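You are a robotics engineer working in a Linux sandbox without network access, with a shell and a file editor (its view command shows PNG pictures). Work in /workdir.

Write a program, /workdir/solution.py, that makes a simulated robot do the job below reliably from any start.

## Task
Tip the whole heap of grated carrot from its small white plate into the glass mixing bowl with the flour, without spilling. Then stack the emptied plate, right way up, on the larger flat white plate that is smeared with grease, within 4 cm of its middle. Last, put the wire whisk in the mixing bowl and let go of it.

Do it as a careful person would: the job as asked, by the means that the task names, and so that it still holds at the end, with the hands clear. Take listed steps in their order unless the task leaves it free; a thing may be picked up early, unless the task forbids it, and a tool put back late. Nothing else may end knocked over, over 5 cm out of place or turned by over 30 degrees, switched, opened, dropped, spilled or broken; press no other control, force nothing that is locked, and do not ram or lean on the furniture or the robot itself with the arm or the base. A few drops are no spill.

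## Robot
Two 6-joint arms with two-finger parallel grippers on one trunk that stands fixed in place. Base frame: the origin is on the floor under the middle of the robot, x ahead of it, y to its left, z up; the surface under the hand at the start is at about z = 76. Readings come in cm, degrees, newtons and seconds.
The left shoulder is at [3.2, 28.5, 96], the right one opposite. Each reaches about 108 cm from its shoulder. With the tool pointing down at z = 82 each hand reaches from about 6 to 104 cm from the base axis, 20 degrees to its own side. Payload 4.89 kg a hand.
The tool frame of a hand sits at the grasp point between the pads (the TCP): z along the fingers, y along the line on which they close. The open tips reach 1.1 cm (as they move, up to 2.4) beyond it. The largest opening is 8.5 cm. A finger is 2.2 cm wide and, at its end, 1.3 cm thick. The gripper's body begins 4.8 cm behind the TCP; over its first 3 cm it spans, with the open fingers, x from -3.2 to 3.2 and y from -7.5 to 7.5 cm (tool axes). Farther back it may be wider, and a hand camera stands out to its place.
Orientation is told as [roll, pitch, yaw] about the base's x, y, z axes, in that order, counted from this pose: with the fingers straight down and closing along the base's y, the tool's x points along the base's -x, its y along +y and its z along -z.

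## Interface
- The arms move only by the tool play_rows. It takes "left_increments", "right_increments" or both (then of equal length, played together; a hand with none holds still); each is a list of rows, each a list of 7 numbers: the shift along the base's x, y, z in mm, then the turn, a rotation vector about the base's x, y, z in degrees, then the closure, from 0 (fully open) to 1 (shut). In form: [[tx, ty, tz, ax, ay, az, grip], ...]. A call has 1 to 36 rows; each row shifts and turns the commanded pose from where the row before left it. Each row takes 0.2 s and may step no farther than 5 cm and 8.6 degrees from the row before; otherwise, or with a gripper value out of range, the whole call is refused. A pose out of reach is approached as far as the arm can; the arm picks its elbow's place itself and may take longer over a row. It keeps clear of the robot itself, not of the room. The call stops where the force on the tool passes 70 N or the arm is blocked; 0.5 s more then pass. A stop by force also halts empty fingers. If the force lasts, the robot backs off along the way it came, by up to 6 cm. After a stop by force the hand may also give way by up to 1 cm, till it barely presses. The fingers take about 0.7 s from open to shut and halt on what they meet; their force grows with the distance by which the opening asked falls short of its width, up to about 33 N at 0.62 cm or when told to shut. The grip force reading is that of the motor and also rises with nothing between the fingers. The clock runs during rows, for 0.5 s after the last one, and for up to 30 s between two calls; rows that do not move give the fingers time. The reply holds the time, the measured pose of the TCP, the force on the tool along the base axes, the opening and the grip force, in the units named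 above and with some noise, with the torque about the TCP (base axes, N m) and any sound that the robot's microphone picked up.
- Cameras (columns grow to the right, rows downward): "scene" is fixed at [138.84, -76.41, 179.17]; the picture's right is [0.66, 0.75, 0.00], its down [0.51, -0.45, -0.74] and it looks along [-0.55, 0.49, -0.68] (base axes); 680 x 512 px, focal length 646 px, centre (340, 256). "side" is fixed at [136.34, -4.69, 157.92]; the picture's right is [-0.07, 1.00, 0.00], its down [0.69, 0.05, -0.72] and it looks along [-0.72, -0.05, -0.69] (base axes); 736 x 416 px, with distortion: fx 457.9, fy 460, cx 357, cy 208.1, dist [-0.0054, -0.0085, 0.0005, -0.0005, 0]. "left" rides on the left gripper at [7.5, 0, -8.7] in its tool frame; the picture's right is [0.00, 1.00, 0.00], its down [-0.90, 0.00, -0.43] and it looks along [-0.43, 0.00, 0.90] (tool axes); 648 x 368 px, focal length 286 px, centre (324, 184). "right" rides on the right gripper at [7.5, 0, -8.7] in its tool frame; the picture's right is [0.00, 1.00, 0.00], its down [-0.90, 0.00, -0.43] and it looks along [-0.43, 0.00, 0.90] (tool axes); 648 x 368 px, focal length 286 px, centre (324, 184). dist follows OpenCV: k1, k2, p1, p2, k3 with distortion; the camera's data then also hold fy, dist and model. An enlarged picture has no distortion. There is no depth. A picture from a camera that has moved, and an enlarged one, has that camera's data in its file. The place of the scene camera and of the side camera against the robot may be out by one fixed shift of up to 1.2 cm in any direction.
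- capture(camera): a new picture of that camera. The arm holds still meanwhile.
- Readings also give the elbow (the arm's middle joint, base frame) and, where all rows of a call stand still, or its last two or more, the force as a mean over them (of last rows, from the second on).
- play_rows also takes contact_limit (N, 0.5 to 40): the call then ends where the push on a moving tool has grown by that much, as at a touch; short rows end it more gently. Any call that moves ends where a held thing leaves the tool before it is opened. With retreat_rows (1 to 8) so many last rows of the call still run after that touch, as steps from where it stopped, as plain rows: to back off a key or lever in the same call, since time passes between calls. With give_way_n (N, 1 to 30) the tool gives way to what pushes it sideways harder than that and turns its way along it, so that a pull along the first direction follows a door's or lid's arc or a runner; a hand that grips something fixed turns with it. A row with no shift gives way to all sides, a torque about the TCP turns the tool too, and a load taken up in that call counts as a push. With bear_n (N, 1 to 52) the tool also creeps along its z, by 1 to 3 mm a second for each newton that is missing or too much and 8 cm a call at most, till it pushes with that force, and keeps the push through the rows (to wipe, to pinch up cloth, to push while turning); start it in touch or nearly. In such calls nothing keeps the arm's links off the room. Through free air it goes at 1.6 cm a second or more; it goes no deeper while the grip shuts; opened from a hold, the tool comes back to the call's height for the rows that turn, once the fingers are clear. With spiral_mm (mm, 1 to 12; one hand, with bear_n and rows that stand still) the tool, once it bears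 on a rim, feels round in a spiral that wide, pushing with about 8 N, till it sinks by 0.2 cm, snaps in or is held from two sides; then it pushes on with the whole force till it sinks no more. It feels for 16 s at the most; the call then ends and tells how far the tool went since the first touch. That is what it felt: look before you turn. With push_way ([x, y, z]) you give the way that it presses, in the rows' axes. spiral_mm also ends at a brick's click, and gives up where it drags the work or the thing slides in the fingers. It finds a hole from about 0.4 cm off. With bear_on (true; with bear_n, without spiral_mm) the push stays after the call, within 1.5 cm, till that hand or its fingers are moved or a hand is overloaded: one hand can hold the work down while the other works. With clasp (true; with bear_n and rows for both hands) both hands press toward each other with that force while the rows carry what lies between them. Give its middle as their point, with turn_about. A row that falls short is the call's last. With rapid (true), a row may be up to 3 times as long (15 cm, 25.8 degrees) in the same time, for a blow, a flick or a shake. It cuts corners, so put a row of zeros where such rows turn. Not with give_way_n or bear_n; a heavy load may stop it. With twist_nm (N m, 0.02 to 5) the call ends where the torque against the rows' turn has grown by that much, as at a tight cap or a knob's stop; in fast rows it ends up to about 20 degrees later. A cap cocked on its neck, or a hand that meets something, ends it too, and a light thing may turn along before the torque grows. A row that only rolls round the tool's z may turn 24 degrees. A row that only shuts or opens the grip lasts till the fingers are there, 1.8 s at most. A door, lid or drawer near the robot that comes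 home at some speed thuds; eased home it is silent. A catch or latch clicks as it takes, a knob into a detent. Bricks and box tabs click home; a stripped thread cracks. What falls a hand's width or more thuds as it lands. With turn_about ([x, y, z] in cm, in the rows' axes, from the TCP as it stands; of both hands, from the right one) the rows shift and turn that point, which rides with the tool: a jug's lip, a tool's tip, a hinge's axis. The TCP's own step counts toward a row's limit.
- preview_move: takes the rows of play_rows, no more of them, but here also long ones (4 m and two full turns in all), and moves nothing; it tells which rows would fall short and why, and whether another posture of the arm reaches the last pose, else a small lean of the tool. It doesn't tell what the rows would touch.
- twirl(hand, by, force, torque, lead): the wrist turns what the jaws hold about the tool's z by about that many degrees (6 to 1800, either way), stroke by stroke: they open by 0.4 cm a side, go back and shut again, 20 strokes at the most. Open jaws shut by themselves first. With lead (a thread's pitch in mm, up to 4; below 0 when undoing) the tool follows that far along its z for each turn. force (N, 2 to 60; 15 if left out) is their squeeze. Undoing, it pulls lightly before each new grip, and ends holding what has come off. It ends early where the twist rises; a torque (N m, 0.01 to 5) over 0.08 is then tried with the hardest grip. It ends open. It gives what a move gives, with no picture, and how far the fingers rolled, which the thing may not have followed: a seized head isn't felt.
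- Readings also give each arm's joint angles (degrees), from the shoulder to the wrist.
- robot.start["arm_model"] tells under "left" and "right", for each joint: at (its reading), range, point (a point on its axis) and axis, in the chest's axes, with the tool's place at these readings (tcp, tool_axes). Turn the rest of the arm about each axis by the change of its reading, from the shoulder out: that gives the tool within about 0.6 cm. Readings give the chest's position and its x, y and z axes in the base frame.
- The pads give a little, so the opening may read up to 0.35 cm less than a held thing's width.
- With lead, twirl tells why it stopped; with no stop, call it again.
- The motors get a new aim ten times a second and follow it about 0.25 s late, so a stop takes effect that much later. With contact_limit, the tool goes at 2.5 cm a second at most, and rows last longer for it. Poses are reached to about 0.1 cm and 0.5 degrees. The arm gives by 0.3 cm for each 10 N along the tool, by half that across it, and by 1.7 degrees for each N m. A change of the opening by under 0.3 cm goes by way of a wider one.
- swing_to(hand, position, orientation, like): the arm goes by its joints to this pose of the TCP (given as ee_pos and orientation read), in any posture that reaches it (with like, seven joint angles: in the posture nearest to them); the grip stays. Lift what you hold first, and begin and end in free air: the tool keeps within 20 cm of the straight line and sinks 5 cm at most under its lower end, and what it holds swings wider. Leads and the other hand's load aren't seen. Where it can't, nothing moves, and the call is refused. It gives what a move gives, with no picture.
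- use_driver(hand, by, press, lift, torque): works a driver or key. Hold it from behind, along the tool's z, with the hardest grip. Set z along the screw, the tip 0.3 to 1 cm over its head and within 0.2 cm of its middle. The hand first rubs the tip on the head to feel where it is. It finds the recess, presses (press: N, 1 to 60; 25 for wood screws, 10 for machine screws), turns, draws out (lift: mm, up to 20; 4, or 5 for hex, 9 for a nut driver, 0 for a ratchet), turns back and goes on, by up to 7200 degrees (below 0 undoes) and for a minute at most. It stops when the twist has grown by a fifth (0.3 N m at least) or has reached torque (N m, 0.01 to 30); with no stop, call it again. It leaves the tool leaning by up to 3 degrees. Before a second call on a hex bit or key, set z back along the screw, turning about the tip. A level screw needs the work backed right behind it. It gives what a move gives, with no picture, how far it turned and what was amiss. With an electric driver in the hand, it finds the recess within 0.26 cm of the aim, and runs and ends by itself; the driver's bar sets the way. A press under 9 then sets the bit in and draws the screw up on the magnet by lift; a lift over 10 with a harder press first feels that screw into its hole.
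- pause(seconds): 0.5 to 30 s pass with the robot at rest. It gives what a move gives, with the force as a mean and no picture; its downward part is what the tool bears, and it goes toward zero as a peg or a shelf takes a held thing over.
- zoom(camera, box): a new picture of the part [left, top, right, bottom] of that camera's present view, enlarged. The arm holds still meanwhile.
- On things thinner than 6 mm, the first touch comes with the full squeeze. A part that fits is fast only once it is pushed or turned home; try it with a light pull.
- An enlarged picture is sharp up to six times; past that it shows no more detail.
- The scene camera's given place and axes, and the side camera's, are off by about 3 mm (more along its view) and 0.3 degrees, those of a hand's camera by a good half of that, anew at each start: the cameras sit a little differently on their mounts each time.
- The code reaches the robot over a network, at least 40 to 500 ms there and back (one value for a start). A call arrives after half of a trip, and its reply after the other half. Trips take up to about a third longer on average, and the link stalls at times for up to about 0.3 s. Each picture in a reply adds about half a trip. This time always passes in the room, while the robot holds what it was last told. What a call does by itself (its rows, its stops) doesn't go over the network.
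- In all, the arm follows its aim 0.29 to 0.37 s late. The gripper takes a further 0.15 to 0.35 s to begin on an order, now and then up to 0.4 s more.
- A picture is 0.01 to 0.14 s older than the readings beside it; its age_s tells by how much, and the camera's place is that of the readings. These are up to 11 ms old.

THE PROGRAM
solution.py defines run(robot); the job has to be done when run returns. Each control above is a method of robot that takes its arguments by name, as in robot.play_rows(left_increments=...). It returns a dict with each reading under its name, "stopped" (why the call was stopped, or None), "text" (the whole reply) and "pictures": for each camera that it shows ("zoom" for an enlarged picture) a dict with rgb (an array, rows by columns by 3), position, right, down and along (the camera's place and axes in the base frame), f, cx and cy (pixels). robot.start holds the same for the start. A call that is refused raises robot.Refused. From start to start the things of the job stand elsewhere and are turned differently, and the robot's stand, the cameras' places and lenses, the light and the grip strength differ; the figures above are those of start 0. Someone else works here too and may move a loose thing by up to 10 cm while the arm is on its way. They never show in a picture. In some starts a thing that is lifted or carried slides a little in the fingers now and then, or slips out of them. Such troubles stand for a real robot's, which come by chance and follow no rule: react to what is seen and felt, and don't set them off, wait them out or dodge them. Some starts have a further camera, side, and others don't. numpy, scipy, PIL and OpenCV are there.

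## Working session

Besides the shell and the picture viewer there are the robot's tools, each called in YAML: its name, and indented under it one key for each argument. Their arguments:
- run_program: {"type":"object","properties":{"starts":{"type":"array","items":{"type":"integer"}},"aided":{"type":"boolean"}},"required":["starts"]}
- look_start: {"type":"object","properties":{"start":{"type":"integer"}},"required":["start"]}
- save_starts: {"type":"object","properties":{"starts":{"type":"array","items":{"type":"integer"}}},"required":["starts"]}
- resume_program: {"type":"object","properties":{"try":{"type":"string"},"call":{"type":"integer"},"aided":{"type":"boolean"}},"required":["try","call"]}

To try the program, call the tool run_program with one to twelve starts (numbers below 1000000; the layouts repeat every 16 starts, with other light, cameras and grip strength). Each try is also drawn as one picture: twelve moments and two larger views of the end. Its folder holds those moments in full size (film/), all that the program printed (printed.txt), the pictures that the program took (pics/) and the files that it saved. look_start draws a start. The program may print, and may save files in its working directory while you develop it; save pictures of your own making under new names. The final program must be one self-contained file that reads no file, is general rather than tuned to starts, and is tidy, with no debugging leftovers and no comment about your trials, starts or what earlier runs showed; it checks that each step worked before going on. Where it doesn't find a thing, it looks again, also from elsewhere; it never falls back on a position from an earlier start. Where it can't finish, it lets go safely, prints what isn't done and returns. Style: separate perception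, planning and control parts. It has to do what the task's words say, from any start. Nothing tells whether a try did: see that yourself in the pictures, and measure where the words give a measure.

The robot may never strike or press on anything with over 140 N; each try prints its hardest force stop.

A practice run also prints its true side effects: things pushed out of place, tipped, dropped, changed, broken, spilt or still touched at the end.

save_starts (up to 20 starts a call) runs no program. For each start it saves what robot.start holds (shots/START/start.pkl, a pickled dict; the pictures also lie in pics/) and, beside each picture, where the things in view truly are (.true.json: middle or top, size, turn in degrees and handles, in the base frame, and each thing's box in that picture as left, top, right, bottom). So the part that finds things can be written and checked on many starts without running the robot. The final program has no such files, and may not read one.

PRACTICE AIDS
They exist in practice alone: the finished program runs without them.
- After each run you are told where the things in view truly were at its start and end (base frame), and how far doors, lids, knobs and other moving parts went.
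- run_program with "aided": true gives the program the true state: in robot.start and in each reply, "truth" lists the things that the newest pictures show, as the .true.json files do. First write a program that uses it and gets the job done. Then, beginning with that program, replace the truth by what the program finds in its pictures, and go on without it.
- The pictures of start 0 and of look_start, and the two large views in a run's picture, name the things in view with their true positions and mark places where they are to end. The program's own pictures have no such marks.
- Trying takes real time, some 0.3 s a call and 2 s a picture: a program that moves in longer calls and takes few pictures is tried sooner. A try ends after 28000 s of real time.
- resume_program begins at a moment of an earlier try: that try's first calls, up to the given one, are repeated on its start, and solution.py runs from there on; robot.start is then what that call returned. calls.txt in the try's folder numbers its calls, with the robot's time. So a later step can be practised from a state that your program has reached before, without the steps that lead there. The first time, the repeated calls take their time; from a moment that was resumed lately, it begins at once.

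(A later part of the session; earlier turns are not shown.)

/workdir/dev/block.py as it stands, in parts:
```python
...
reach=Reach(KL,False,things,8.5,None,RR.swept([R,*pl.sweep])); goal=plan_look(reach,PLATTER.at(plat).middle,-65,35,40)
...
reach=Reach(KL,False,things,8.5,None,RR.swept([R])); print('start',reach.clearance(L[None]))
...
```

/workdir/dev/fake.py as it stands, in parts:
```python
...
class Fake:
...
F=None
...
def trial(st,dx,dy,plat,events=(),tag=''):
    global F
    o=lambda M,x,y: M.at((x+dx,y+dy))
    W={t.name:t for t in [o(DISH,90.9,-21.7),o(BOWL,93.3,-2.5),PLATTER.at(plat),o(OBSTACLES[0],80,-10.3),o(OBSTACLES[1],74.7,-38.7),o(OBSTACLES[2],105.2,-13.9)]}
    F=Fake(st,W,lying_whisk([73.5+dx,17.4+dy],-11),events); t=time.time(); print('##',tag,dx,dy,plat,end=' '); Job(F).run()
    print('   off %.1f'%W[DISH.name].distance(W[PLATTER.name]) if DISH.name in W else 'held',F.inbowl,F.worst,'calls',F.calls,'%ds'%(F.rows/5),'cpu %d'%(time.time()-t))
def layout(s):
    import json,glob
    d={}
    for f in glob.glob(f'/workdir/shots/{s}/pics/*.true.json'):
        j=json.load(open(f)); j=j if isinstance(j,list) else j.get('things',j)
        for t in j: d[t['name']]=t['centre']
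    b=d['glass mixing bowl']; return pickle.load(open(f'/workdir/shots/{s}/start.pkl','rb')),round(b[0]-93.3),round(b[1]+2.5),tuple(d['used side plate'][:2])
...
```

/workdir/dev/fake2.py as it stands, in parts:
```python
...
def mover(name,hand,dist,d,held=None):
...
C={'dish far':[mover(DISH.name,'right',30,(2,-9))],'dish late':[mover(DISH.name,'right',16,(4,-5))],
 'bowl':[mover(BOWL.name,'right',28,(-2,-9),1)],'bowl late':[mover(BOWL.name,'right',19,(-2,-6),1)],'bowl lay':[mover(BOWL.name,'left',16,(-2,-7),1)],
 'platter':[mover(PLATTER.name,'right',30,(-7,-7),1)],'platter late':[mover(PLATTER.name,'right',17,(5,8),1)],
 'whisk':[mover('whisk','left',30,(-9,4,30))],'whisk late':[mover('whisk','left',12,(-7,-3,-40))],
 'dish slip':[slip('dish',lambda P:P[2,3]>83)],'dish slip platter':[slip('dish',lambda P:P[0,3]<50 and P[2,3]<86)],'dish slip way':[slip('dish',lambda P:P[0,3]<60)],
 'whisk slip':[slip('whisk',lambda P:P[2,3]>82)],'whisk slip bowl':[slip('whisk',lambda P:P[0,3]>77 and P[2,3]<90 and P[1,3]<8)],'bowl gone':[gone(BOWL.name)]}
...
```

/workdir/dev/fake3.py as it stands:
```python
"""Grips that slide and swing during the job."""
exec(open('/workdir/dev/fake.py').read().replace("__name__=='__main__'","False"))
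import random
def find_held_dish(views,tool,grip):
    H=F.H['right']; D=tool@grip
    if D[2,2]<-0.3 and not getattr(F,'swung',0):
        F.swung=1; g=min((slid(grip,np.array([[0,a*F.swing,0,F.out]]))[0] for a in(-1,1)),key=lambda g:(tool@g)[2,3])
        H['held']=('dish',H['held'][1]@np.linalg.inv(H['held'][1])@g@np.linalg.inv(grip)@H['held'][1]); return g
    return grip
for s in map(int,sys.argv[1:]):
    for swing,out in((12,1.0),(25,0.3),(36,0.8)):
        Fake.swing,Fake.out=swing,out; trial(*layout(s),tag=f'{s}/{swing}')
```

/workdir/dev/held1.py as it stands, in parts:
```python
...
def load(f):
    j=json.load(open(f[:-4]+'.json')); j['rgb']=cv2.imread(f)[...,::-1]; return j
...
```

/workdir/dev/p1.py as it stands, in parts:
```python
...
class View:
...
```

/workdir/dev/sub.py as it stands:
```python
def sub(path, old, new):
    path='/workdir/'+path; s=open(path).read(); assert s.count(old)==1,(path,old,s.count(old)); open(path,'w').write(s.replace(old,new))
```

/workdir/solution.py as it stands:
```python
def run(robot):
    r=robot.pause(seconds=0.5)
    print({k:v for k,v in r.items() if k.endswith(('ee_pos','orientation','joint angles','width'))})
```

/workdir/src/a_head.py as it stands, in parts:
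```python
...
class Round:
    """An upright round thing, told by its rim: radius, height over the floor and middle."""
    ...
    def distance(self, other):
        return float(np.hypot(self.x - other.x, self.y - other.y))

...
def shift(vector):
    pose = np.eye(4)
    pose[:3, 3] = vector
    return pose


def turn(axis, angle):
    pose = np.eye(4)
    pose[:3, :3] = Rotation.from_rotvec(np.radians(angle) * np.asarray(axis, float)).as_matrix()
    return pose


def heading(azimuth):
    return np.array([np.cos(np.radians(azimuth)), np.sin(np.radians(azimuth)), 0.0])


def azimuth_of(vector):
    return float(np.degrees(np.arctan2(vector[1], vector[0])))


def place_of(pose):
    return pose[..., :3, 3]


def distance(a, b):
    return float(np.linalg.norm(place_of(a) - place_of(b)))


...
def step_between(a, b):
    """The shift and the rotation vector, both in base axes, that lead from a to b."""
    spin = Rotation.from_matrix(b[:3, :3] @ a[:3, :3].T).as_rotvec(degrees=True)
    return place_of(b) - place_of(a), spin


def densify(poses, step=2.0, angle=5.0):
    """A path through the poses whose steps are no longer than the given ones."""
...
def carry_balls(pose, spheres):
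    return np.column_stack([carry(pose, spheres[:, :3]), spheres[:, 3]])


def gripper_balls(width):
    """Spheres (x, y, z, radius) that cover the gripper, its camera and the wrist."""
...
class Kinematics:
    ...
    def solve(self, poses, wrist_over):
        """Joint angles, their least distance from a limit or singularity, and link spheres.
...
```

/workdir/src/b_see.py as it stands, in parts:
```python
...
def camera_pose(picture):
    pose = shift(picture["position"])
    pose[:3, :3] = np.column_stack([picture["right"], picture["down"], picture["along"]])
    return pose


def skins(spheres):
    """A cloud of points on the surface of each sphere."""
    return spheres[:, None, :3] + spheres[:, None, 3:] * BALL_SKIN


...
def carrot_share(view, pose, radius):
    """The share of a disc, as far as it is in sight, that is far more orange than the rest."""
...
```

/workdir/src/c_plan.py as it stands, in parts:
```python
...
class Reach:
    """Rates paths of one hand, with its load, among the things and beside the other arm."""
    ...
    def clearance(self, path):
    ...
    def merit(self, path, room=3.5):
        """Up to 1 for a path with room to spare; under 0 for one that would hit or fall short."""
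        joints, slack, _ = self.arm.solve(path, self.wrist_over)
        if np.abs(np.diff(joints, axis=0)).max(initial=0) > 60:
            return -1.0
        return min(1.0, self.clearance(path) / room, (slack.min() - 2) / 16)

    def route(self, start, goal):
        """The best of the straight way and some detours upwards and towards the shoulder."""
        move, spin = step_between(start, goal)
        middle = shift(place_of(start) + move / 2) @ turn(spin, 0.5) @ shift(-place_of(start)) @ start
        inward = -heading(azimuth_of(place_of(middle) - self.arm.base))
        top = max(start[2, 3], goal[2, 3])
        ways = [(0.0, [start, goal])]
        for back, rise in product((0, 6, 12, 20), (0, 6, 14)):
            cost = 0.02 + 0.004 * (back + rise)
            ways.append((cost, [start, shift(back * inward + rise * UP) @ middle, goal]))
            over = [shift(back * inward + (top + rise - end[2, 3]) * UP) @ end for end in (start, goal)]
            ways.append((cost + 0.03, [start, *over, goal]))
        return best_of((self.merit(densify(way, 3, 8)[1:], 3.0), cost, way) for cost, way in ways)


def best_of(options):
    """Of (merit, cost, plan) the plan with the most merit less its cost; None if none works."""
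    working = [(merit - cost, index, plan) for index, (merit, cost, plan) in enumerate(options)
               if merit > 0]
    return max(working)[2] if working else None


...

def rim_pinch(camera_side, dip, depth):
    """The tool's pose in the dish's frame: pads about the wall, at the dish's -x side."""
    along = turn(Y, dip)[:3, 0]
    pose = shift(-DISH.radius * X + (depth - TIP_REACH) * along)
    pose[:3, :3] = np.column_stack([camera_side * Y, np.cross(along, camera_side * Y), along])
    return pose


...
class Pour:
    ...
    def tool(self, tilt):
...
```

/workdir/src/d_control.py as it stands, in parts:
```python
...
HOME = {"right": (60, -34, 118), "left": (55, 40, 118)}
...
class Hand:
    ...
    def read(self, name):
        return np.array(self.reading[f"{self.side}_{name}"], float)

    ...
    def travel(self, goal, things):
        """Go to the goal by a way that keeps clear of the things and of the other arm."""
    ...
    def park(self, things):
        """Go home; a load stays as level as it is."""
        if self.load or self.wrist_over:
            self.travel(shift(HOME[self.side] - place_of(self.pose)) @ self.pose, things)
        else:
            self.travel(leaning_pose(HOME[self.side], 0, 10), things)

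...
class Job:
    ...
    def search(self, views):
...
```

```bash
cd /workdir/dev; python3 - <<'EOF'
from sub import sub
D='src/d_control.py'; C='src/c_plan.py'
sub(C,'''        """The best of the straight way and some detours upwards and towards the shoulder."""''','''        """The best of the straight way and detours: up, towards the shoulder, to the arm's side."""''')
sub(C,'''        return best_of((self.merit(densify(way, 3, 8)[1:], 3.0), cost, way) for cost, way in ways)''','''        for aside in np.sign(self.arm.base[1]) * np.array([12, 24, 36]):
            ways.append((0.05 + 0.004 * abs(aside), [start, shift(aside * Y) @ middle, goal]))
        return best_of((self.merit(densify(way, 3, 8)[1:], 3.0), cost, way) for cost, way in ways)''')
sub(C,'''def rim_pinch(''','''def plan_park(reach, pose, home):
    """The pose at home that is as level as the given one, turned as little as reach allows."""
    goals = {angle: shift(home) @ turn(UP, angle) @ shift(-place_of(pose)) @ pose
             for angle in range(-90, 91, 15)}
    return best_of((reach.merit(goal[None]), abs(angle) / 300, goal) for angle, goal in goals.items())


def rim_pinch(''')
sub(D,'''            self.travel(shift(HOME[self.side] - place_of(self.pose)) @ self.pose, things)''','''            self.travel(plan_park(self.reach(things), self.pose, HOME[self.side]), things)''')
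EOF
cd ..; python3 dev/block.py | sed -n 4p; (timeout 570 python3 dev/fake3.py 10 0 1 2 3 4 5 6 > tmp/f3a.txt 2>&1 & timeout 570 python3 dev/fake3.py 7 8 9 11 12 13 14 15 > tmp/f3b.txt 2>&1; wait); cat tmp/f3a.txt tmp/f3b.txt | grep -v '^   off' | grep -v ') The job is done' | cut -c1-200 | uniq -c; cat tmp/f3a.txt tmp/f3b.txt | grep -c 'job is done'; cat tmp/f3?.txt | grep -o "'slack': ([-0-9.]*\|'arms': ([-0-9.]*\|'obst': ([-0-9.]*" | sort -t'(' -k1,1 -k2,2n | awk '!s[$1]++'
```

```text
True
48
'arms': (6.0
'obst': (2.1
'slack': (5.0
```

```bash
cd /workdir; (timeout 570 python3 dev/fake2.py 10 0 > tmp/f2a.txt 2>&1 & timeout 570 python3 dev/fake2.py 10 1 > tmp/f2b.txt 2>&1; wait); cat tmp/f2a.txt tmp/f2b.txt | sed -e 's/{.*}//; s/Trying to [a-z ]*://' | cut -c1-150 | uniq -c
```

```text
      1 ## dish far -5 0 (40.5, -16.9) The job is done.
      1    off 0.0 True  calls 63 142s cpu 8
      1 ## bowl -5 0 (40.5, -16.9) The job is done.
      1    off 0.0 True  calls 63 145s cpu 8
      1 ## bowl lay -5 0 (40.5, -16.9)  the mixing bowl is not where it was.
      1 The job is done.
      1    off 0.0 True  calls 70 155s cpu 8
      1 ## platter late -5 0 (40.5, -16.9) The job is done.
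      1    off 0.0 True  calls 63 141s cpu 8
      1 ## whisk late -5 0 (40.5, -16.9)  the whisk is not where it was.
      1 The job is done.
      1    off 0.0 True  calls 70 159s cpu 10
      1 ## dish slip platter -5 0 (40.5, -16.9)  the carrot plate slipped out of the fingers.
      1 The job is done.
      1    off 0.0 True  calls 66 148s cpu 7
      1 ## whisk slip -5 0 (40.5, -16.9)  the whisk slipped out of the fingers.
      1 The job is done.
      1    off 0.0 True  calls 72 162s cpu 9
      1 ## bowl gone -5 0 (40.5, -16.9)  the mixing bowl is no longer in sight.
      7  the mixing bowl cannot be found.
      1 Not done: tip the carrot into the bowl; stack the emptied plate; put the whisk in the bowl.
      1    off 45.6 False  calls 86 155s cpu 7
      1 ## dish late -5 0 (40.5, -16.9)  the carrot plate is not where it was.
      1 The job is done.
      1    off 0.0 True  calls 72 167s cpu 11
      1 ## bowl late -5 0 (40.5, -16.9) The job is done.
      1    off 0.0 True  calls 63 146s cpu 8
      1 ## platter -5 0 (40.5, -16.9)  there is no free way for the right hand.
      7  there is no free way for the right hand.
      1 Not done: put the whisk in the bowl.
      1    off 0.0 False  calls 58 104s cpu 6
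      1 ## whisk -5 0 (40.5, -16.9) The job is done.
      1    off 0.0 True  calls 62 142s cpu 9
      1 ## dish slip -5 0 (40.5, -16.9)  the carrot plate slipped out of the fingers.
      1 The job is done.
      1    off 0.0 True  calls 82 186s cpu 10
      1 ## dish slip way -5 0 (40.5, -16.9)  the carrot plate slipped out of the fingers.
      1 The job is done.
      1    off 0.0 True  calls 84 184s cpu 10
      1 ## whisk slip bowl -5 0 (40.5, -16.9)  the whisk slipped out of the fingers.
      1 The job is done.
      1    off 0.0 True  calls 61 137s cpu 7
```

```bash
cd /workdir; cat > dev/dbg.py <<'EOF'
exec(open('/workdir/dev/fake2.py').read().split("for k in list(C)")[0])
_r=Reach.route; seen=[]
def route(s,a,b):
    w=_r(s,a,b)
    if w is None and not seen:
        seen.append(1); import inspect
        print([f.function for f in inspect.stack(0)[1:6]],place_of(a),a[:3,2],place_of(b),b[:3,2],s.wrist_over)
        path=densify([a,b],6,16); j,sl,_=s.arm.solve(path,s.wrist_over); print([round(float(s.clearance(p[None])),1) for p in path],sl); print(j[[0,len(j)//2,-1]]); print(s.arm.limits.T)
    return w
Reach.route=route
trial(*layout(10),events=C['platter'],tag='p')
EOF
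python3 dev/dbg.py | uniq | cut -c1-250
```

```text
## p -5 0 (40.5, -16.9) ['travel', 'park', 'pick_up_whisk', 'put_whisk', 'persist'] [ 21.8 -19.6  95.7] [ 0.8 -0.3 -0.5] [ 60. -34. 118.] [ 0.8 -0.3 -0.5] True
[7.5, 2.6, -0.3, 4.4, 9.7, 12.5, 16.1, 20.1, 23.9] [22.  16.9 13.5 13.  15.4 20.5 27.8 34.4 31. ]
[[  69.9   13.4  124.   -42.5 -148.    -0.2]
 [  25.3  -10.1  116.   -25.8 -127.1  -61.8]
 [   2.6    2.4   86.7  -35.  -109.1  -77.5]]
[[-170.  -95.    2.  -66. -170. -175.]
 [ 170.  112.  164.  273.  170.  175.]]
Trying to put the whisk in the bowl: there is no free way for the right hand.
Not done: put the whisk in the bowl.
   off 0.0 False {'slack': (9.4, ['feel', 'withdraw', 'persist']), 'arms': (4.8, ['feel', 'withdraw', 'persist']), 'obst': (2.5, ['feel', 'pick_up_dish', 'tip_carrot'])} calls 58 104s cpu 6
```

```bash
cd /workdir/dev; python3 - <<'EOF'
import re
p='/workdir/src/c_plan.py'; s=open(p).read()
a=s.index('    def route(self, start, goal):'); b=s.index('def best_of(options):')
s=s[:a]+'''    def ways(self, start, goal):
        """As (cost, poses): the straight way, ways up and back over things, and wide detours."""
        move, spin = step_between(start, goal)
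        middle = shift(place_of(start) + move / 2) @ turn(spin, 0.5) @ shift(-place_of(start)) @ start
        inward = -heading(azimuth_of(place_of(middle) - self.arm.base))
        top = max(start[2, 3], goal[2, 3])
        yield 0.0, [start, goal]
        for back, rise in product((0, 6, 12, 20), (0, 6, 14)):
            cost = 0.02 + 0.004 * (back + rise)
            yield cost, [start, shift(back * inward + rise * UP) @ middle, goal]
            over = [shift(back * inward + (top + rise - end[2, 3]) * UP) @ end for end in (start, goal)]
            yield cost + 0.03, [start, *over, goal]
        for offset in product((-14, 0, 14), (-30, -15, 0, 15, 30), (0, 12)):
            yield 0.1 + 0.005 * np.linalg.norm(offset), [start, shift(offset) @ middle, goal]

    def route(self, start, goal):
        """The best way to the goal; None if there is no free one."""
        utmost, options = self.merit(goal[None], 3.0) - 0.01, []
        for cost, way in sorted(self.ways(start, goal), key=lambda way: way[0]):
            options.append((self.merit(densify(way, 3, 8)[1:], 3.0), cost, way))
            if options[-1][0] >= utmost:
                break
        return best_of(options)


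'''+s[b:]
open(p,'w').write(s)
EOF
cd ..; python3 dev/block.py | sed -n 4p; python3 dev/dbg.py | uniq | cut -c1-250
cat > dev/fake4.py <<'EOF'
"""Random moves of things and swung grips."""
exec(open('/workdir/dev/fake3.py').read().split("for s in map")[0])
exec(open('/workdir/dev/fake2.py').read().split("\n",2)[2].split("C={")[0])
import io,contextlib
rng=np.random.default_rng(int(sys.argv[1])); t0=time.time(); n=0
while time.time()-t0<520:
    s=int(rng.integers(16)); Fake.swing,Fake.out=rng.choice([0,15,30]),rng.uniform(0,0.8); L=layout(s)
    name=rng.choice([DISH.name,BOWL.name,PLATTER.name,'whisk']); d=rng.uniform(4,10)*heading(rng.uniform(0,360))[:2]
    base={DISH.name:DISH.at((90.9,-21.7)),BOWL.name:BOWL.at((93.3,-2.5)),'a':OBSTACLES[0].at((80,-10.3)),'b':OBSTACLES[1].at((74.7,-38.7)),'c':OBSTACLES[2].at((105.2,-13.9)),'e':Round('e',2.5,0,80.4,2.1),'k':Round('k',11,0,110,15)}
    if name in base:
        m=base[name].at(base[name].middle[:2]+d)
        if any(m.distance(o)<m.radius+o.radius for k,o in base.items() if k!=name): continue
    if name=='whisk' and d[1]<-3: continue
    ev=mover(name,'left' if name=='whisk' else 'right',35,(*d,rng.uniform(-30,30)) if name=='whisk' else tuple(d),name in(BOWL.name,PLATTER.name))
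    out=io.StringIO(); n+=1
    with contextlib.redirect_stdout(out): trial(*L,events=[ev],tag=f'{s} {name} {d} swing {Fake.swing}')
    o=out.getvalue()
    if 'Trying' in o or min(F.worst[k][0] for k in F.worst)<0.5: print('\n'.join(dict.fromkeys(l[:170] for l in o.split('\n') if l and ('off' not in l or 'Trying' not in o))))
print(n,'trials')
EOF
(python3 dev/fake4.py 1 > tmp/f4a.txt 2>&1 & python3 dev/fake4.py 2 > tmp/f4b.txt 2>&1; wait); cat tmp/f4?.txt | sed 's/Trying to //' | head -70
```

```text
True
## p -5 0 (40.5, -16.9) The job is done.
   off 0.0 True {'slack': (17.5, ['let_go', 'set_dish_down', 'stack_dish']), 'arms': (3.3, ['travel', 'park', 'pick_up_whisk']), 'obst': (2.5, ['feel', 'pick_up_dish', 'tip_carrot'])} calls 63 144s cpu 6
## 12 greasy plate [ 5.9 -2.3] swing 30 5 0 (51.9, -12.3) put the whisk in the bowl: there is no free way for the right hand.
put the whisk in the bowl: there is no free way for the right hand.
let go and clear the hands: there is no free way for the right hand.
Not done: put the whisk in the bowl.
75 trials
75 trials
```

```bash
cd /workdir; cat > dev/dbg.py <<'EOF'
exec(open('/workdir/dev/fake4.py').read().split("rng=")[0])
_r=Reach.route; seen=[]
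def route(s,a,b):
    w=_r(s,a,b)
    if w is None and not seen:
        seen.append(1); import inspect
        print([f.function for f in inspect.stack(0)[1:6]],place_of(a),a[:3,2],a[:3,0],place_of(b),b[:3,2],s.wrist_over)
        path=densify([a,b],6,16); j,sl,_=s.arm.solve(path,s.wrist_over); print([round(float(s.clearance(p[None])),1) for p in path],sl); print(j)
    return w
Reach.route=route
Fake.swing,Fake.out=30,0.4
trial(*layout(12),events=[mover(PLATTER.name,'right',35,(5.9,-2.3),1)],tag='p')
EOF
python3 dev/dbg.py | awk '!s[$0]++' | cut -c1-250
```

```text
## p 5 0 (51.9, -12.3) ['travel', 'park', 'pick_up_whisk', 'put_whisk', 'persist'] [ 47.8 -21.7  95.8] [ 0.5  0.7 -0.5] [-0.7  0.7  0.3] [ 60. -34. 118.] [ 0.1  0.9 -0.5] True
[11.1, 12.9, 15.9, 19.7, 22.9, 26.6] [21.5 20.   4.5 -6.9 10.  20.1]
[[ -21.4    8.3  124.6  -20.7  -31.1 -132.9]
 [ -24.9   12.9  115.2  -41.3  -28.  -151.1]
 [ -27.    17.5  105.8  -61.5  -27.6 -168.4]
 [ -28.2   21.6   96.2  279.9  -29.1  176.6]
 [ -28.8   25.8   85.6  263.   -31.7  164.5]
 [ -29.1   30.5   73.4  247.4  -35.   154.9]]
Trying to put the whisk in the bowl: there is no free way for the right hand.
Trying to let go and clear the hands: there is no free way for the right hand.
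Not done: put the whisk in the bowl.
   off 0.0 False {'slack': (14.0, ['tip_carrot', 'persist', 'run']), 'arms': (7.2, ['travel', 'approach', 'stack_dish']), 'obst': (2.3, ['take', 'pick_up_dish', 'tip_carrot'])} calls 80 109s cpu 5
```

```bash
cd /workdir/dev; python3 - <<'EOF'
from sub import sub
sub('src/c_plan.py','''    return best_of((reach.merit(goal[None]), abs(angle) / 300, goal) for angle, goal in goals.items())''','''    return best_of((reach.merit(densify([pose, goal], 4, 8)[1:]), abs(angle) / 300, goal)
                   for angle, goal in goals.items())''')
sub('src/d_control.py','plan_park(self.reach(things), self.pose','plan_park(self.reach(), self.pose')
EOF
cd ..; python3 dev/dbg.py | awk '!s[$0]++' | cut -c1-250; (python3 dev/fake4.py 3 > tmp/f4a.txt 2>&1 & python3 dev/fake4.py 4 > tmp/f4b.txt 2>&1; wait); cat tmp/f4?.txt | sed 's/Trying to //' | head -50
```

```text
## p 5 0 (51.9, -12.3) The job is done.
   off 0.0 True {'slack': (14.0, ['tip_carrot', 'persist', 'run']), 'arms': (7.2, ['travel', 'approach', 'stack_dish']), 'obst': (2.3, ['take', 'pick_up_dish', 'tip_carrot'])} calls 63 143s cpu 6
## 12 carrot plate [-2.5 -8.1] swing 15 5 0 (51.9, -12.3) The job is done.
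   off 0.0 True {'slack': (14.0, ['tip_carrot', 'persist', 'run']), 'arms': (7.0, ['travel', 'approach', 'stack_dish']), 'obst': (0.2, ['take', 'pick_up_dish', 'tip_carro
58 trials
## 4 carrot plate [-4.8  0.1] swing 30 -5 5 (42.0, -9.3) The job is done.
   off 0.0 True {'slack': (19.7, ['travel', 'park', 'pick_up_whisk']), 'arms': (6.3, ['travel', 'approach', 'stack_dish']), 'obst': (0.1, ['take', 'pick_up_dish', 'tip_ca
## 15 carrot plate [-7.5 -1.2] swing 30 0 -5 (51.3, -11.8) The job is done.
   off 0.0 True {'slack': (17.4, ['travel', 'whisk_in_bowl', 'put_whisk']), 'arms': (7.2, ['travel', 'watch', 'approach']), 'obst': (0.3, ['take', 'pick_up_dish', 'tip_ca
56 trials
```

```bash
cd /workdir; cat src/a_head.py src/b_see.py src/c_plan.py src/d_control.py dev/tail.py > solution.py; python3 -c "import ast;ast.parse(open('solution.py').read())"
cat > dev/brief.py <<'EOF'
import glob,sys,re
for d in sorted(glob.glob(f'/workdir/runs/{sys.argv[1]}_start*'),key=lambda d:int(d.split('start')[-1])):
    out=[]
    for l in open(d+'/notes.txt'):
        p=l.split()
        if p[0]=='carrot': out.append('c'+p[1].lstrip('0'))
        elif p[0]=='held':
            if p[1]=='none': out.append('NONE'); continue
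            e=re.search(r'err \[(.*?)\]',l); w='L' if 'pick_up' in p[1] else 'S' if 'shake' in p[1] else 'H'
            out.append(w+p[3]+('(%.1f)'%max(abs(float(x)) for x in e.group(1).split()) if e else ''))
        elif p[0]=='take': out.append('| take'+p[-1])
        elif p[0]=='round' and 'confirm' in p[2]: out.append('cf%s/%s'%(p[3],p[5]))
        elif p[0]=='whiskfit': out.append('w'+p[2])
    print(d.split('start')[-1],' '.join(out))
EOF
```

```text
(no output)
```

run_program:
  starts: [4013,16,26,6001,7002,7003,7004,7005]
  aided: true

```text
start 4013: the program ran to its end; ended at 373 s after 136 calls; force stops 0; side effects: none; picture: runs/028_start4013/film.png
truly, at the start (base frame, cm): plate middle [90.9, -21.8, 77.6], turned -90.0 degrees; glass mixing bowl middle [93.3, -2.5, 80.5], turned -90.0 degrees; used side plate middle [52.3, -20.2, 77.0], turned 152.0 degrees; whisk middle [79.4, 16.2, 77.9], turned -11.0 degrees; cereal bowl middle [74.5, -38.5, 79.4], turned -90.0 degrees; mug middle [78.8, -9.0, 80.4], turned 134.0 degrees
truly, at the end (base frame, cm): plate middle [53.0, -20.5, 78.1], turned -126.0 degrees; glass mixing bowl middle [93.2, -2.6, 80.5], turned -90.0 degrees; used side plate middle [52.3, -20.2, 77.0], turned 152.0 degrees; whisk middle [89.0, 0.0, 84.4], turned -27.0 degrees; cereal bowl middle [74.5, -38.5, 79.4], turned -90.0 degrees
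Trying to tip the carrot into the bowl: the plate was sliding out of the fingers.
Trying to put the whisk in the bowl: the whisk slipped out of the fingers.
The job is done.

start 16: the program ran to its end; ended at 290 s after 120 calls; force stops 0; side effects: none; picture: runs/028_start16/film.png
truly, at the start (base frame, cm): plate middle [90.9, -26.7, 77.6], turned -90.0 degrees; glass mixing bowl middle [93.3, -7.5, 80.5], turned -90.0 degrees; used side plate middle [47.2, -23.0, 77.0], turned -136.0 degrees; whisk middle [79.4, 11.2, 77.9], turned -11.0 degrees
truly, at the end (base frame, cm): plate middle [48.0, -22.9, 78.1], turned -129.0 degrees; glass mixing bowl middle [93.2, -7.6, 80.5], turned -90.0 degrees; used side plate middle [47.2, -23.0, 77.0], turned -136.0 degrees; whisk middle [88.9, -5.3, 84.3], turned -30.0 degrees; cereal bowl middle [74.5, -43.5, 79.4], turned -90.0 degrees
Trying to put the whisk in the bowl: the whisk slipped out of the fingers.
The job is done.

start 26: the program ran to its end; ended at 314 s after 127 calls; force stops 0; side effects: none; picture: runs/028_start26/film.png
truly, at the start (base frame, cm): plate middle [85.9, -21.8, 77.6], turned -90.0 degrees; glass mixing bowl middle [88.3, -2.5, 80.5], turned -90.0 degrees; used side plate middle [40.5, -16.9, 77.0], turned 151.0 degrees; whisk middle [74.4, 16.2, 77.9], turned -11.0 degrees
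truly, at the end (base frame, cm): plate middle [40.3, -16.8, 78.1], turned -118.0 degrees; glass mixing bowl middle [88.2, -2.5, 80.5], turned -90.0 degrees; used side plate middle [40.5, -16.9, 77.0], turned 151.0 degrees; whisk middle [83.7, -0.5, 84.4], turned -29.0 degrees; cereal bowl middle [69.5, -38.5, 79.4], turned -90.0 degrees
Trying to tip the carrot into the bowl: the plate was sliding out of the fingers.
The job is done.

start 6001: the program ran to its end; ended at 290 s after 113 calls; force stops 0; side effects: none; picture: runs/028_start6001/film.png
truly, at the start (base frame, cm): plate middle [90.9, -16.8, 77.6], turned -90.0 degrees; glass mixing bowl middle [93.3, 2.5, 80.5], turned -90.0 degrees; used side plate middle [47.5, -8.9, 77.0], turned 129.0 degrees; whisk middle [79.4, 21.2, 77.9], turned -11.0 degrees; cereal bowl middle [74.5, -33.5, 79.4], turned -90.0 degrees
truly, at the end (base frame, cm): plate middle [48.4, -8.7, 78.1], turned -104.0 degrees; glass mixing bowl middle [93.2, 2.4, 80.5], turned -90.0 degrees; used side plate middle [47.5, -8.9, 77.0], turned 129.0 degrees; whisk middle [88.8, 4.5, 84.4], turned -24.0 degrees; cereal bowl middle [74.5, -33.5, 79.4], turned -90.0 degrees
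The job is done.

start 7002: the program ran to its end; ended at 456 s after 181 calls; force stops 0; side effects: none; picture: runs/028_start7002/film.png
truly, at the start (base frame, cm): plate middle [85.9, -21.7, 77.6], turned -90.0 degrees; glass mixing bowl middle [88.3, -2.5, 80.5], turned -90.0 degrees; used side plate middle [40.5, -16.9, 77.0], turned 151.0 degrees; whisk middle [74.4, 16.2, 77.9], turned -11.0 degrees; cereal bowl middle [69.5, -38.5, 79.4], turned -90.0 degrees; striped place mat middle [74.5, 16.3, 76.1], turned -90.0 degrees; measuring spoon middle [74.6, 9.7, 77.1], turned 131.0 degrees; baking powder packet middle [81.8, 32.8, 77.1], turned -89.0 degrees; egg middle [75.5, 2.1, 78.3], turned -86.0 degrees; tub lid middle [88.7, 38.8, 81.6], turned -90.0 degrees
truly, at the end (base frame, cm): plate middle [40.6, -17.2, 78.1], turned -115.0 degrees; glass mixing bowl middle [88.2, -2.5, 80.5], turned -90.0 degrees; used side plate middle [40.5, -16.9, 77.0], turned 151.0 degrees; whisk middle [83.7, -0.6, 84.4], turned -24.0 degrees; cereal bowl middle [69.5, -38.5, 79.4], turned -90.0 degrees
Trying to tip the carrot into the bowl: the carrot plate slipped out of the fingers.
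Trying to tip the carrot into the bowl: the carrot plate slipped out of the fingers.
The job is done.

start 7003: the program ran to its end; ended at 390 s after 138 calls; force stops 0; side effects: none; picture: runs/028_start7003/film.png
truly, at the start (base frame, cm): plate middle [90.9, -26.8, 77.6], turned -90.0 degrees; glass mixing bowl middle [93.3, -7.5, 80.5], turned -90.0 degrees; used side plate middle [48.4, -21.0, 77.0], turned -95.0 degrees; whisk middle [79.4, 11.2, 77.9], turned -11.0 degrees; cereal bowl middle [74.5, -43.5, 79.4], turned -90.0 degrees; mug middle [78.8, -14.0, 80.4], turned 134.0 degrees
truly, at the end (base frame, cm): plate middle [48.3, -20.8, 78.1], turned -133.0 degrees; glass mixing bowl middle [93.2, -7.6, 80.5], turned -90.0 degrees; used side plate middle [48.4, -21.0, 77.0], turned -95.0 degrees; whisk middle [88.9, -5.3, 84.4], turned -29.0 degrees; cereal bowl middle [74.5, -43.5, 79.4], turned -90.0 degrees
Trying to tip the carrot into the bowl: the plate was sliding out of the fingers.
The job is done.

start 7004: the program ran to its end; ended at 260 s after 101 calls; force stops 0; side effects: none; picture: runs/028_start7004/film.png
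truly, at the start (base frame, cm): plate middle [95.9, -21.8, 77.6], turned -90.0 degrees; glass mixing bowl middle [98.3, -2.5, 80.5], turned -90.0 degrees; used side plate middle [51.9, -12.3, 77.0], turned 52.0 degrees; whisk middle [84.4, 16.2, 77.9], turned -11.0 degrees
truly, at the end (base frame, cm): plate middle [51.8, -12.3, 78.1], turned -97.0 degrees; glass mixing bowl middle [98.2, -2.5, 80.5], turned -90.0 degrees; used side plate middle [51.9, -12.3, 77.0], turned 52.0 degrees; whisk middle [93.8, -0.5, 84.4], turned -26.0 degrees; cereal bowl middle [79.5, -38.5, 79.4], turned -90.0 degrees
The job is done.

start 7005: the program ran to its end; ended at 266 s after 109 calls; force stops 0; side effects: none; picture: runs/028_start7005/film.png
truly, at the start (base frame, cm): plate middle [90.9, -21.8, 77.6], turned -90.0 degrees; glass mixing bowl middle [93.3, -2.5, 80.5], turned -90.0 degrees; used side plate middle [52.3, -20.2, 77.0], turned 152.0 degrees; whisk middle [79.4, 16.2, 77.9], turned -11.0 degrees; cereal bowl middle [74.5, -38.5, 79.4], turned -90.0 degrees; mug middle [78.8, -9.0, 80.4], turned 134.0 degrees
truly, at the end (base frame, cm): plate middle [52.5, -20.3, 78.1], turned -107.0 degrees; glass mixing bowl middle [93.3, -2.6, 80.5], turned -90.0 degrees; used side plate middle [52.3, -20.2, 77.0], turned 153.0 degrees; whisk middle [88.8, -0.4, 84.4], turned -27.0 degrees; cereal bowl middle [74.5, -38.5, 79.4], turned -90.0 degrees
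The job is done.
```

```bash
cd /workdir; python3 dev/brief.py 028; for s in 7002 7003 4013; do echo "# $s"; grep '^sits' runs/028_start$s/notes.txt | awk '{printf "%s %s %s", $2,$3,substr($4,1,18); $1=$2=$3=$4=""; printf "%s; ", $0}'; echo; done
```

```text
16 cf0.49/-0.10 | take0.38 L2.2(0.1) L2.2(0.1) H2.1(0.1) S1.6(0.2) c.0094 S1.6(0.2) c.0061 S1.6(0.2) c.0052 S1.5(0.2) c.0056 c.0021 c.1372 c.1579 H1.4(0.8) cf0.46/-0.16 w0.52 | take1.86 w0.66 | take1.84 cf0.37/0.00 w0.53
26 cf0.32/0.38 | take0.37 L1.6(0.5) cf0.32/0.26 | take0.35 L2.3(0.5) L2.2(0.5) H2.2(0.5) S2.3(0.4) c.0060 S2.2(0.5) c.0065 S2.2(0.4) c.0084 c.0029 c.0177 c.0282 H1.7(0.6) cf0.32/0.26 w0.49 | take1.84 cf0.37/0.18 w0.41
4013 cf0.41/0.26 | take0.35 L1.5(0.2) cf0.44/0.26 | take0.4 L2.4(0.2) L2.4(0.2) H2.5(0.2) S1.8(0.3) c.0213 S1.7(0.3) c.0029 c.0024 c.0483 c.0786 H1.9(0.1) cf0.45/0.22 w0.56 | take1.82 w0.68 | take1.85 cf0.40/-0.30 w0.48
6001 cf0.38/0.16 | take0.35 L3.0(0.3) L3.0(0.2) H2.6(0.2) S2.3(0.2) c.0228 S2.4(0.1) c.0230 S2.5(0.1) c.0075 S2.4(0.1) c.0077 S2.4(0.1) c.0085 c.0017 c.0318 c.1361 H2.6(0.3) cf0.43/-0.00 w0.69 | take1.83 cf0.39/-0.54 w0.42
7002 cf0.55/-0.02 | take0.36 L2.4(0.2) cf0.52/-0.00 | take0.38 L2.7(0.2) cf0.39/-0.12 | take0.44 L2.9(0.2) L2.9(0.2) H2.8(0.2) S2.7(0.2) c.0169 S2.7(0.2) c.0091 S2.7(0.2) c.0068 S2.6(0.2) c.0069 S2.6(0.2) c.0063 c.0012 c.0677 c.1517 H1.7(0.3) cf0.47/0.04 w0.66 | take1.84 cf0.40/-0.04 w0.46
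7003 cf0.50/0.14 | take0.43 L2.0(0.1) L2.0(0.2) cf0.52/0.02 | take0.43 L2.6(0.2) L2.5(0.2) H2.4(0.2) S2.5(0.1) c.0205 S2.5(0.1) c.0139 S2.5(0.1) c.0102 S2.4(0.1) c.0089 S2.4(0.1) c.0054 c.0058 c.1336 c.1554 H1.4(0.2) cf0.48/-0.02 w0.44 | take1.84 cf0.42/0.22 w0.58
7004 cf0.51/-0.04 | take0.33 L2.9(0.3) L2.8(0.1) H2.9(0.2) S2.9(0.2) c.0210 S2.9(0.2) c.0000 c.0003 c.0173 c.0303 H2.7(0.1) cf0.45/-0.12 w0.61 | take1.85 cf0.47/-0.28 w0.48
7005 cf0.47/0.04 | take0.36 L2.9(0.2) L2.9(0.1) H3.0(0.1) S2.9(0.1) c.0145 S2.9(0.2) c.0086 S2.9(0.1) c.0065 S2.9(0.2) c.0000 c.0000 c.0503 c.1733 H3.0(0.1) cf0.47/0.02 w0.64 | take1.82 cf0.41/-0.42 w0.51
# 7002
plate 81.8 move/lift/pick_up_    [-0.2 3.3 7.9]; plate 167.2 move/lift/pick_up_    [0. 3.3 7.4]; plate 253.1 move/lift/pick_up_    [-0.3 3.2 7.5]; plate 306.2 shake/shake_off/ti    [-1. 3.3 7.3]; plate 339.6 move/travel/stack_    [-1. 3.3 8.3]; whisk 399.8 move/lift/pick_up_    [-6.9 -0. 4.7]; 
# 7003
plate 86.9 move/lift/pick_up_    [0.4 3.1 8.3]; plate 108.2 feel/_f/put_back/p    [0.4 3.4 8.2]; plate 166.8 move/lift/pick_up_    [0.5 3.1 7.7]; plate 187.1 move/travel/tip_ca    [0.2 3.2 7.9]; plate 226.5 shake/shake_off/ti    [-0.4 3.4 7.9]; plate 233.2 shake/shake_off/ti    [-2.2 3.4 7.5]; plate 239.9 shake/shake_off/ti    [-2.7 3.4 7.4]; plate 266.2 move/travel/stack_    [-2.8 3.2 8.2]; whisk 329.8 move/lift/pick_up_    [-6.3 0. 5.3]; 
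# 4013
plate 83.0 move/lift/pick_up_    [0. 3.2 8.6]; plate 146.6 move/lift/pick_up_    [0.2 3.2 7.6]; plate 178.0 move/tip_carrot    [-0.1 3.3 8.1]; plate 188.6 move/tip_carrot    [-0.9 3.3 8.2]; plate 197.1 shake/shake_off/ti    [-2.1 3.3 7.8]; plate 229.1 move/stack_dish    [-2.3 3.3 8.3]; whisk 315.3 move/lift/pick_up_    [-6.3 -0. 5.3]; 
```

```bash
cd /workdir; cat > dev/inbowl.py <<'EOF'
exec(open('/workdir/dev/held1.py').read().split("for d in sorted")[0])
B={16:(93.3,-7.5),26:(88.3,-2.5),4013:(93.3,-2.5),6001:(93.3,2.5),7002:(88.3,-2.5),7003:(93.3,-7.5),7004:(98.3,-2.5),7005:(93.3,-2.5)}
for s,b in B.items():
    fs=sorted(glob.glob(f'/workdir/runs/028_start{s}/pics/*.png')); out=[]
    for i,f in enumerate(fs[:-1]):
        if 'right' in f and 'zoom' in fs[i+1]:
            p,z=load(f),load(fs[i+1]); tool=camera_pose(p)@np.linalg.inv(M)
            if np.linalg.norm(place_of(tool)[:2]-b)>16 or tool[2,3]<92: continue
            if abs(tool[2,0])<0.4 and out: continue
            bl=list(skins(carry_balls(tool,gripper_balls(0.4))))
            out.append(('T' if abs(tool[2,0])>0.4 else 'before')+'%.3f/%.3f'%tuple(carrot_share(View(q,bl),shift([*b,79.0]),BOWL.radius) for q in(p,z)))
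    print(s,*out)
EOF
python3 dev/inbowl.py
```

```text
16 before0.000/0.000 T0.115/0.123 T0.117/0.125 T0.130/0.127 T0.099/0.125
26 before0.000/0.210 T0.136/0.112 T0.135/0.111 T0.132/0.113
4013 before0.000/0.214 T0.166/0.129 T0.165/0.136
6001 before0.000/0.199 T0.134/0.122 T0.141/0.122 T0.140/0.124 T0.128/0.122 T0.130/0.122
7002 before0.000/0.248 T0.170/0.123 T0.196/0.125 T0.174/0.128 T0.196/0.128 T0.175/0.127
7003 before0.000/0.000 T0.112/0.124 T0.125/0.124 T0.115/0.127 T0.143/0.127 T0.132/0.128
7004 before0.000/0.191 T0.115/0.107 T0.114/0.106
7005 before0.000/0.178 T0.165/0.123 T0.144/0.123 T0.108/0.123 T0.201/0.129
```

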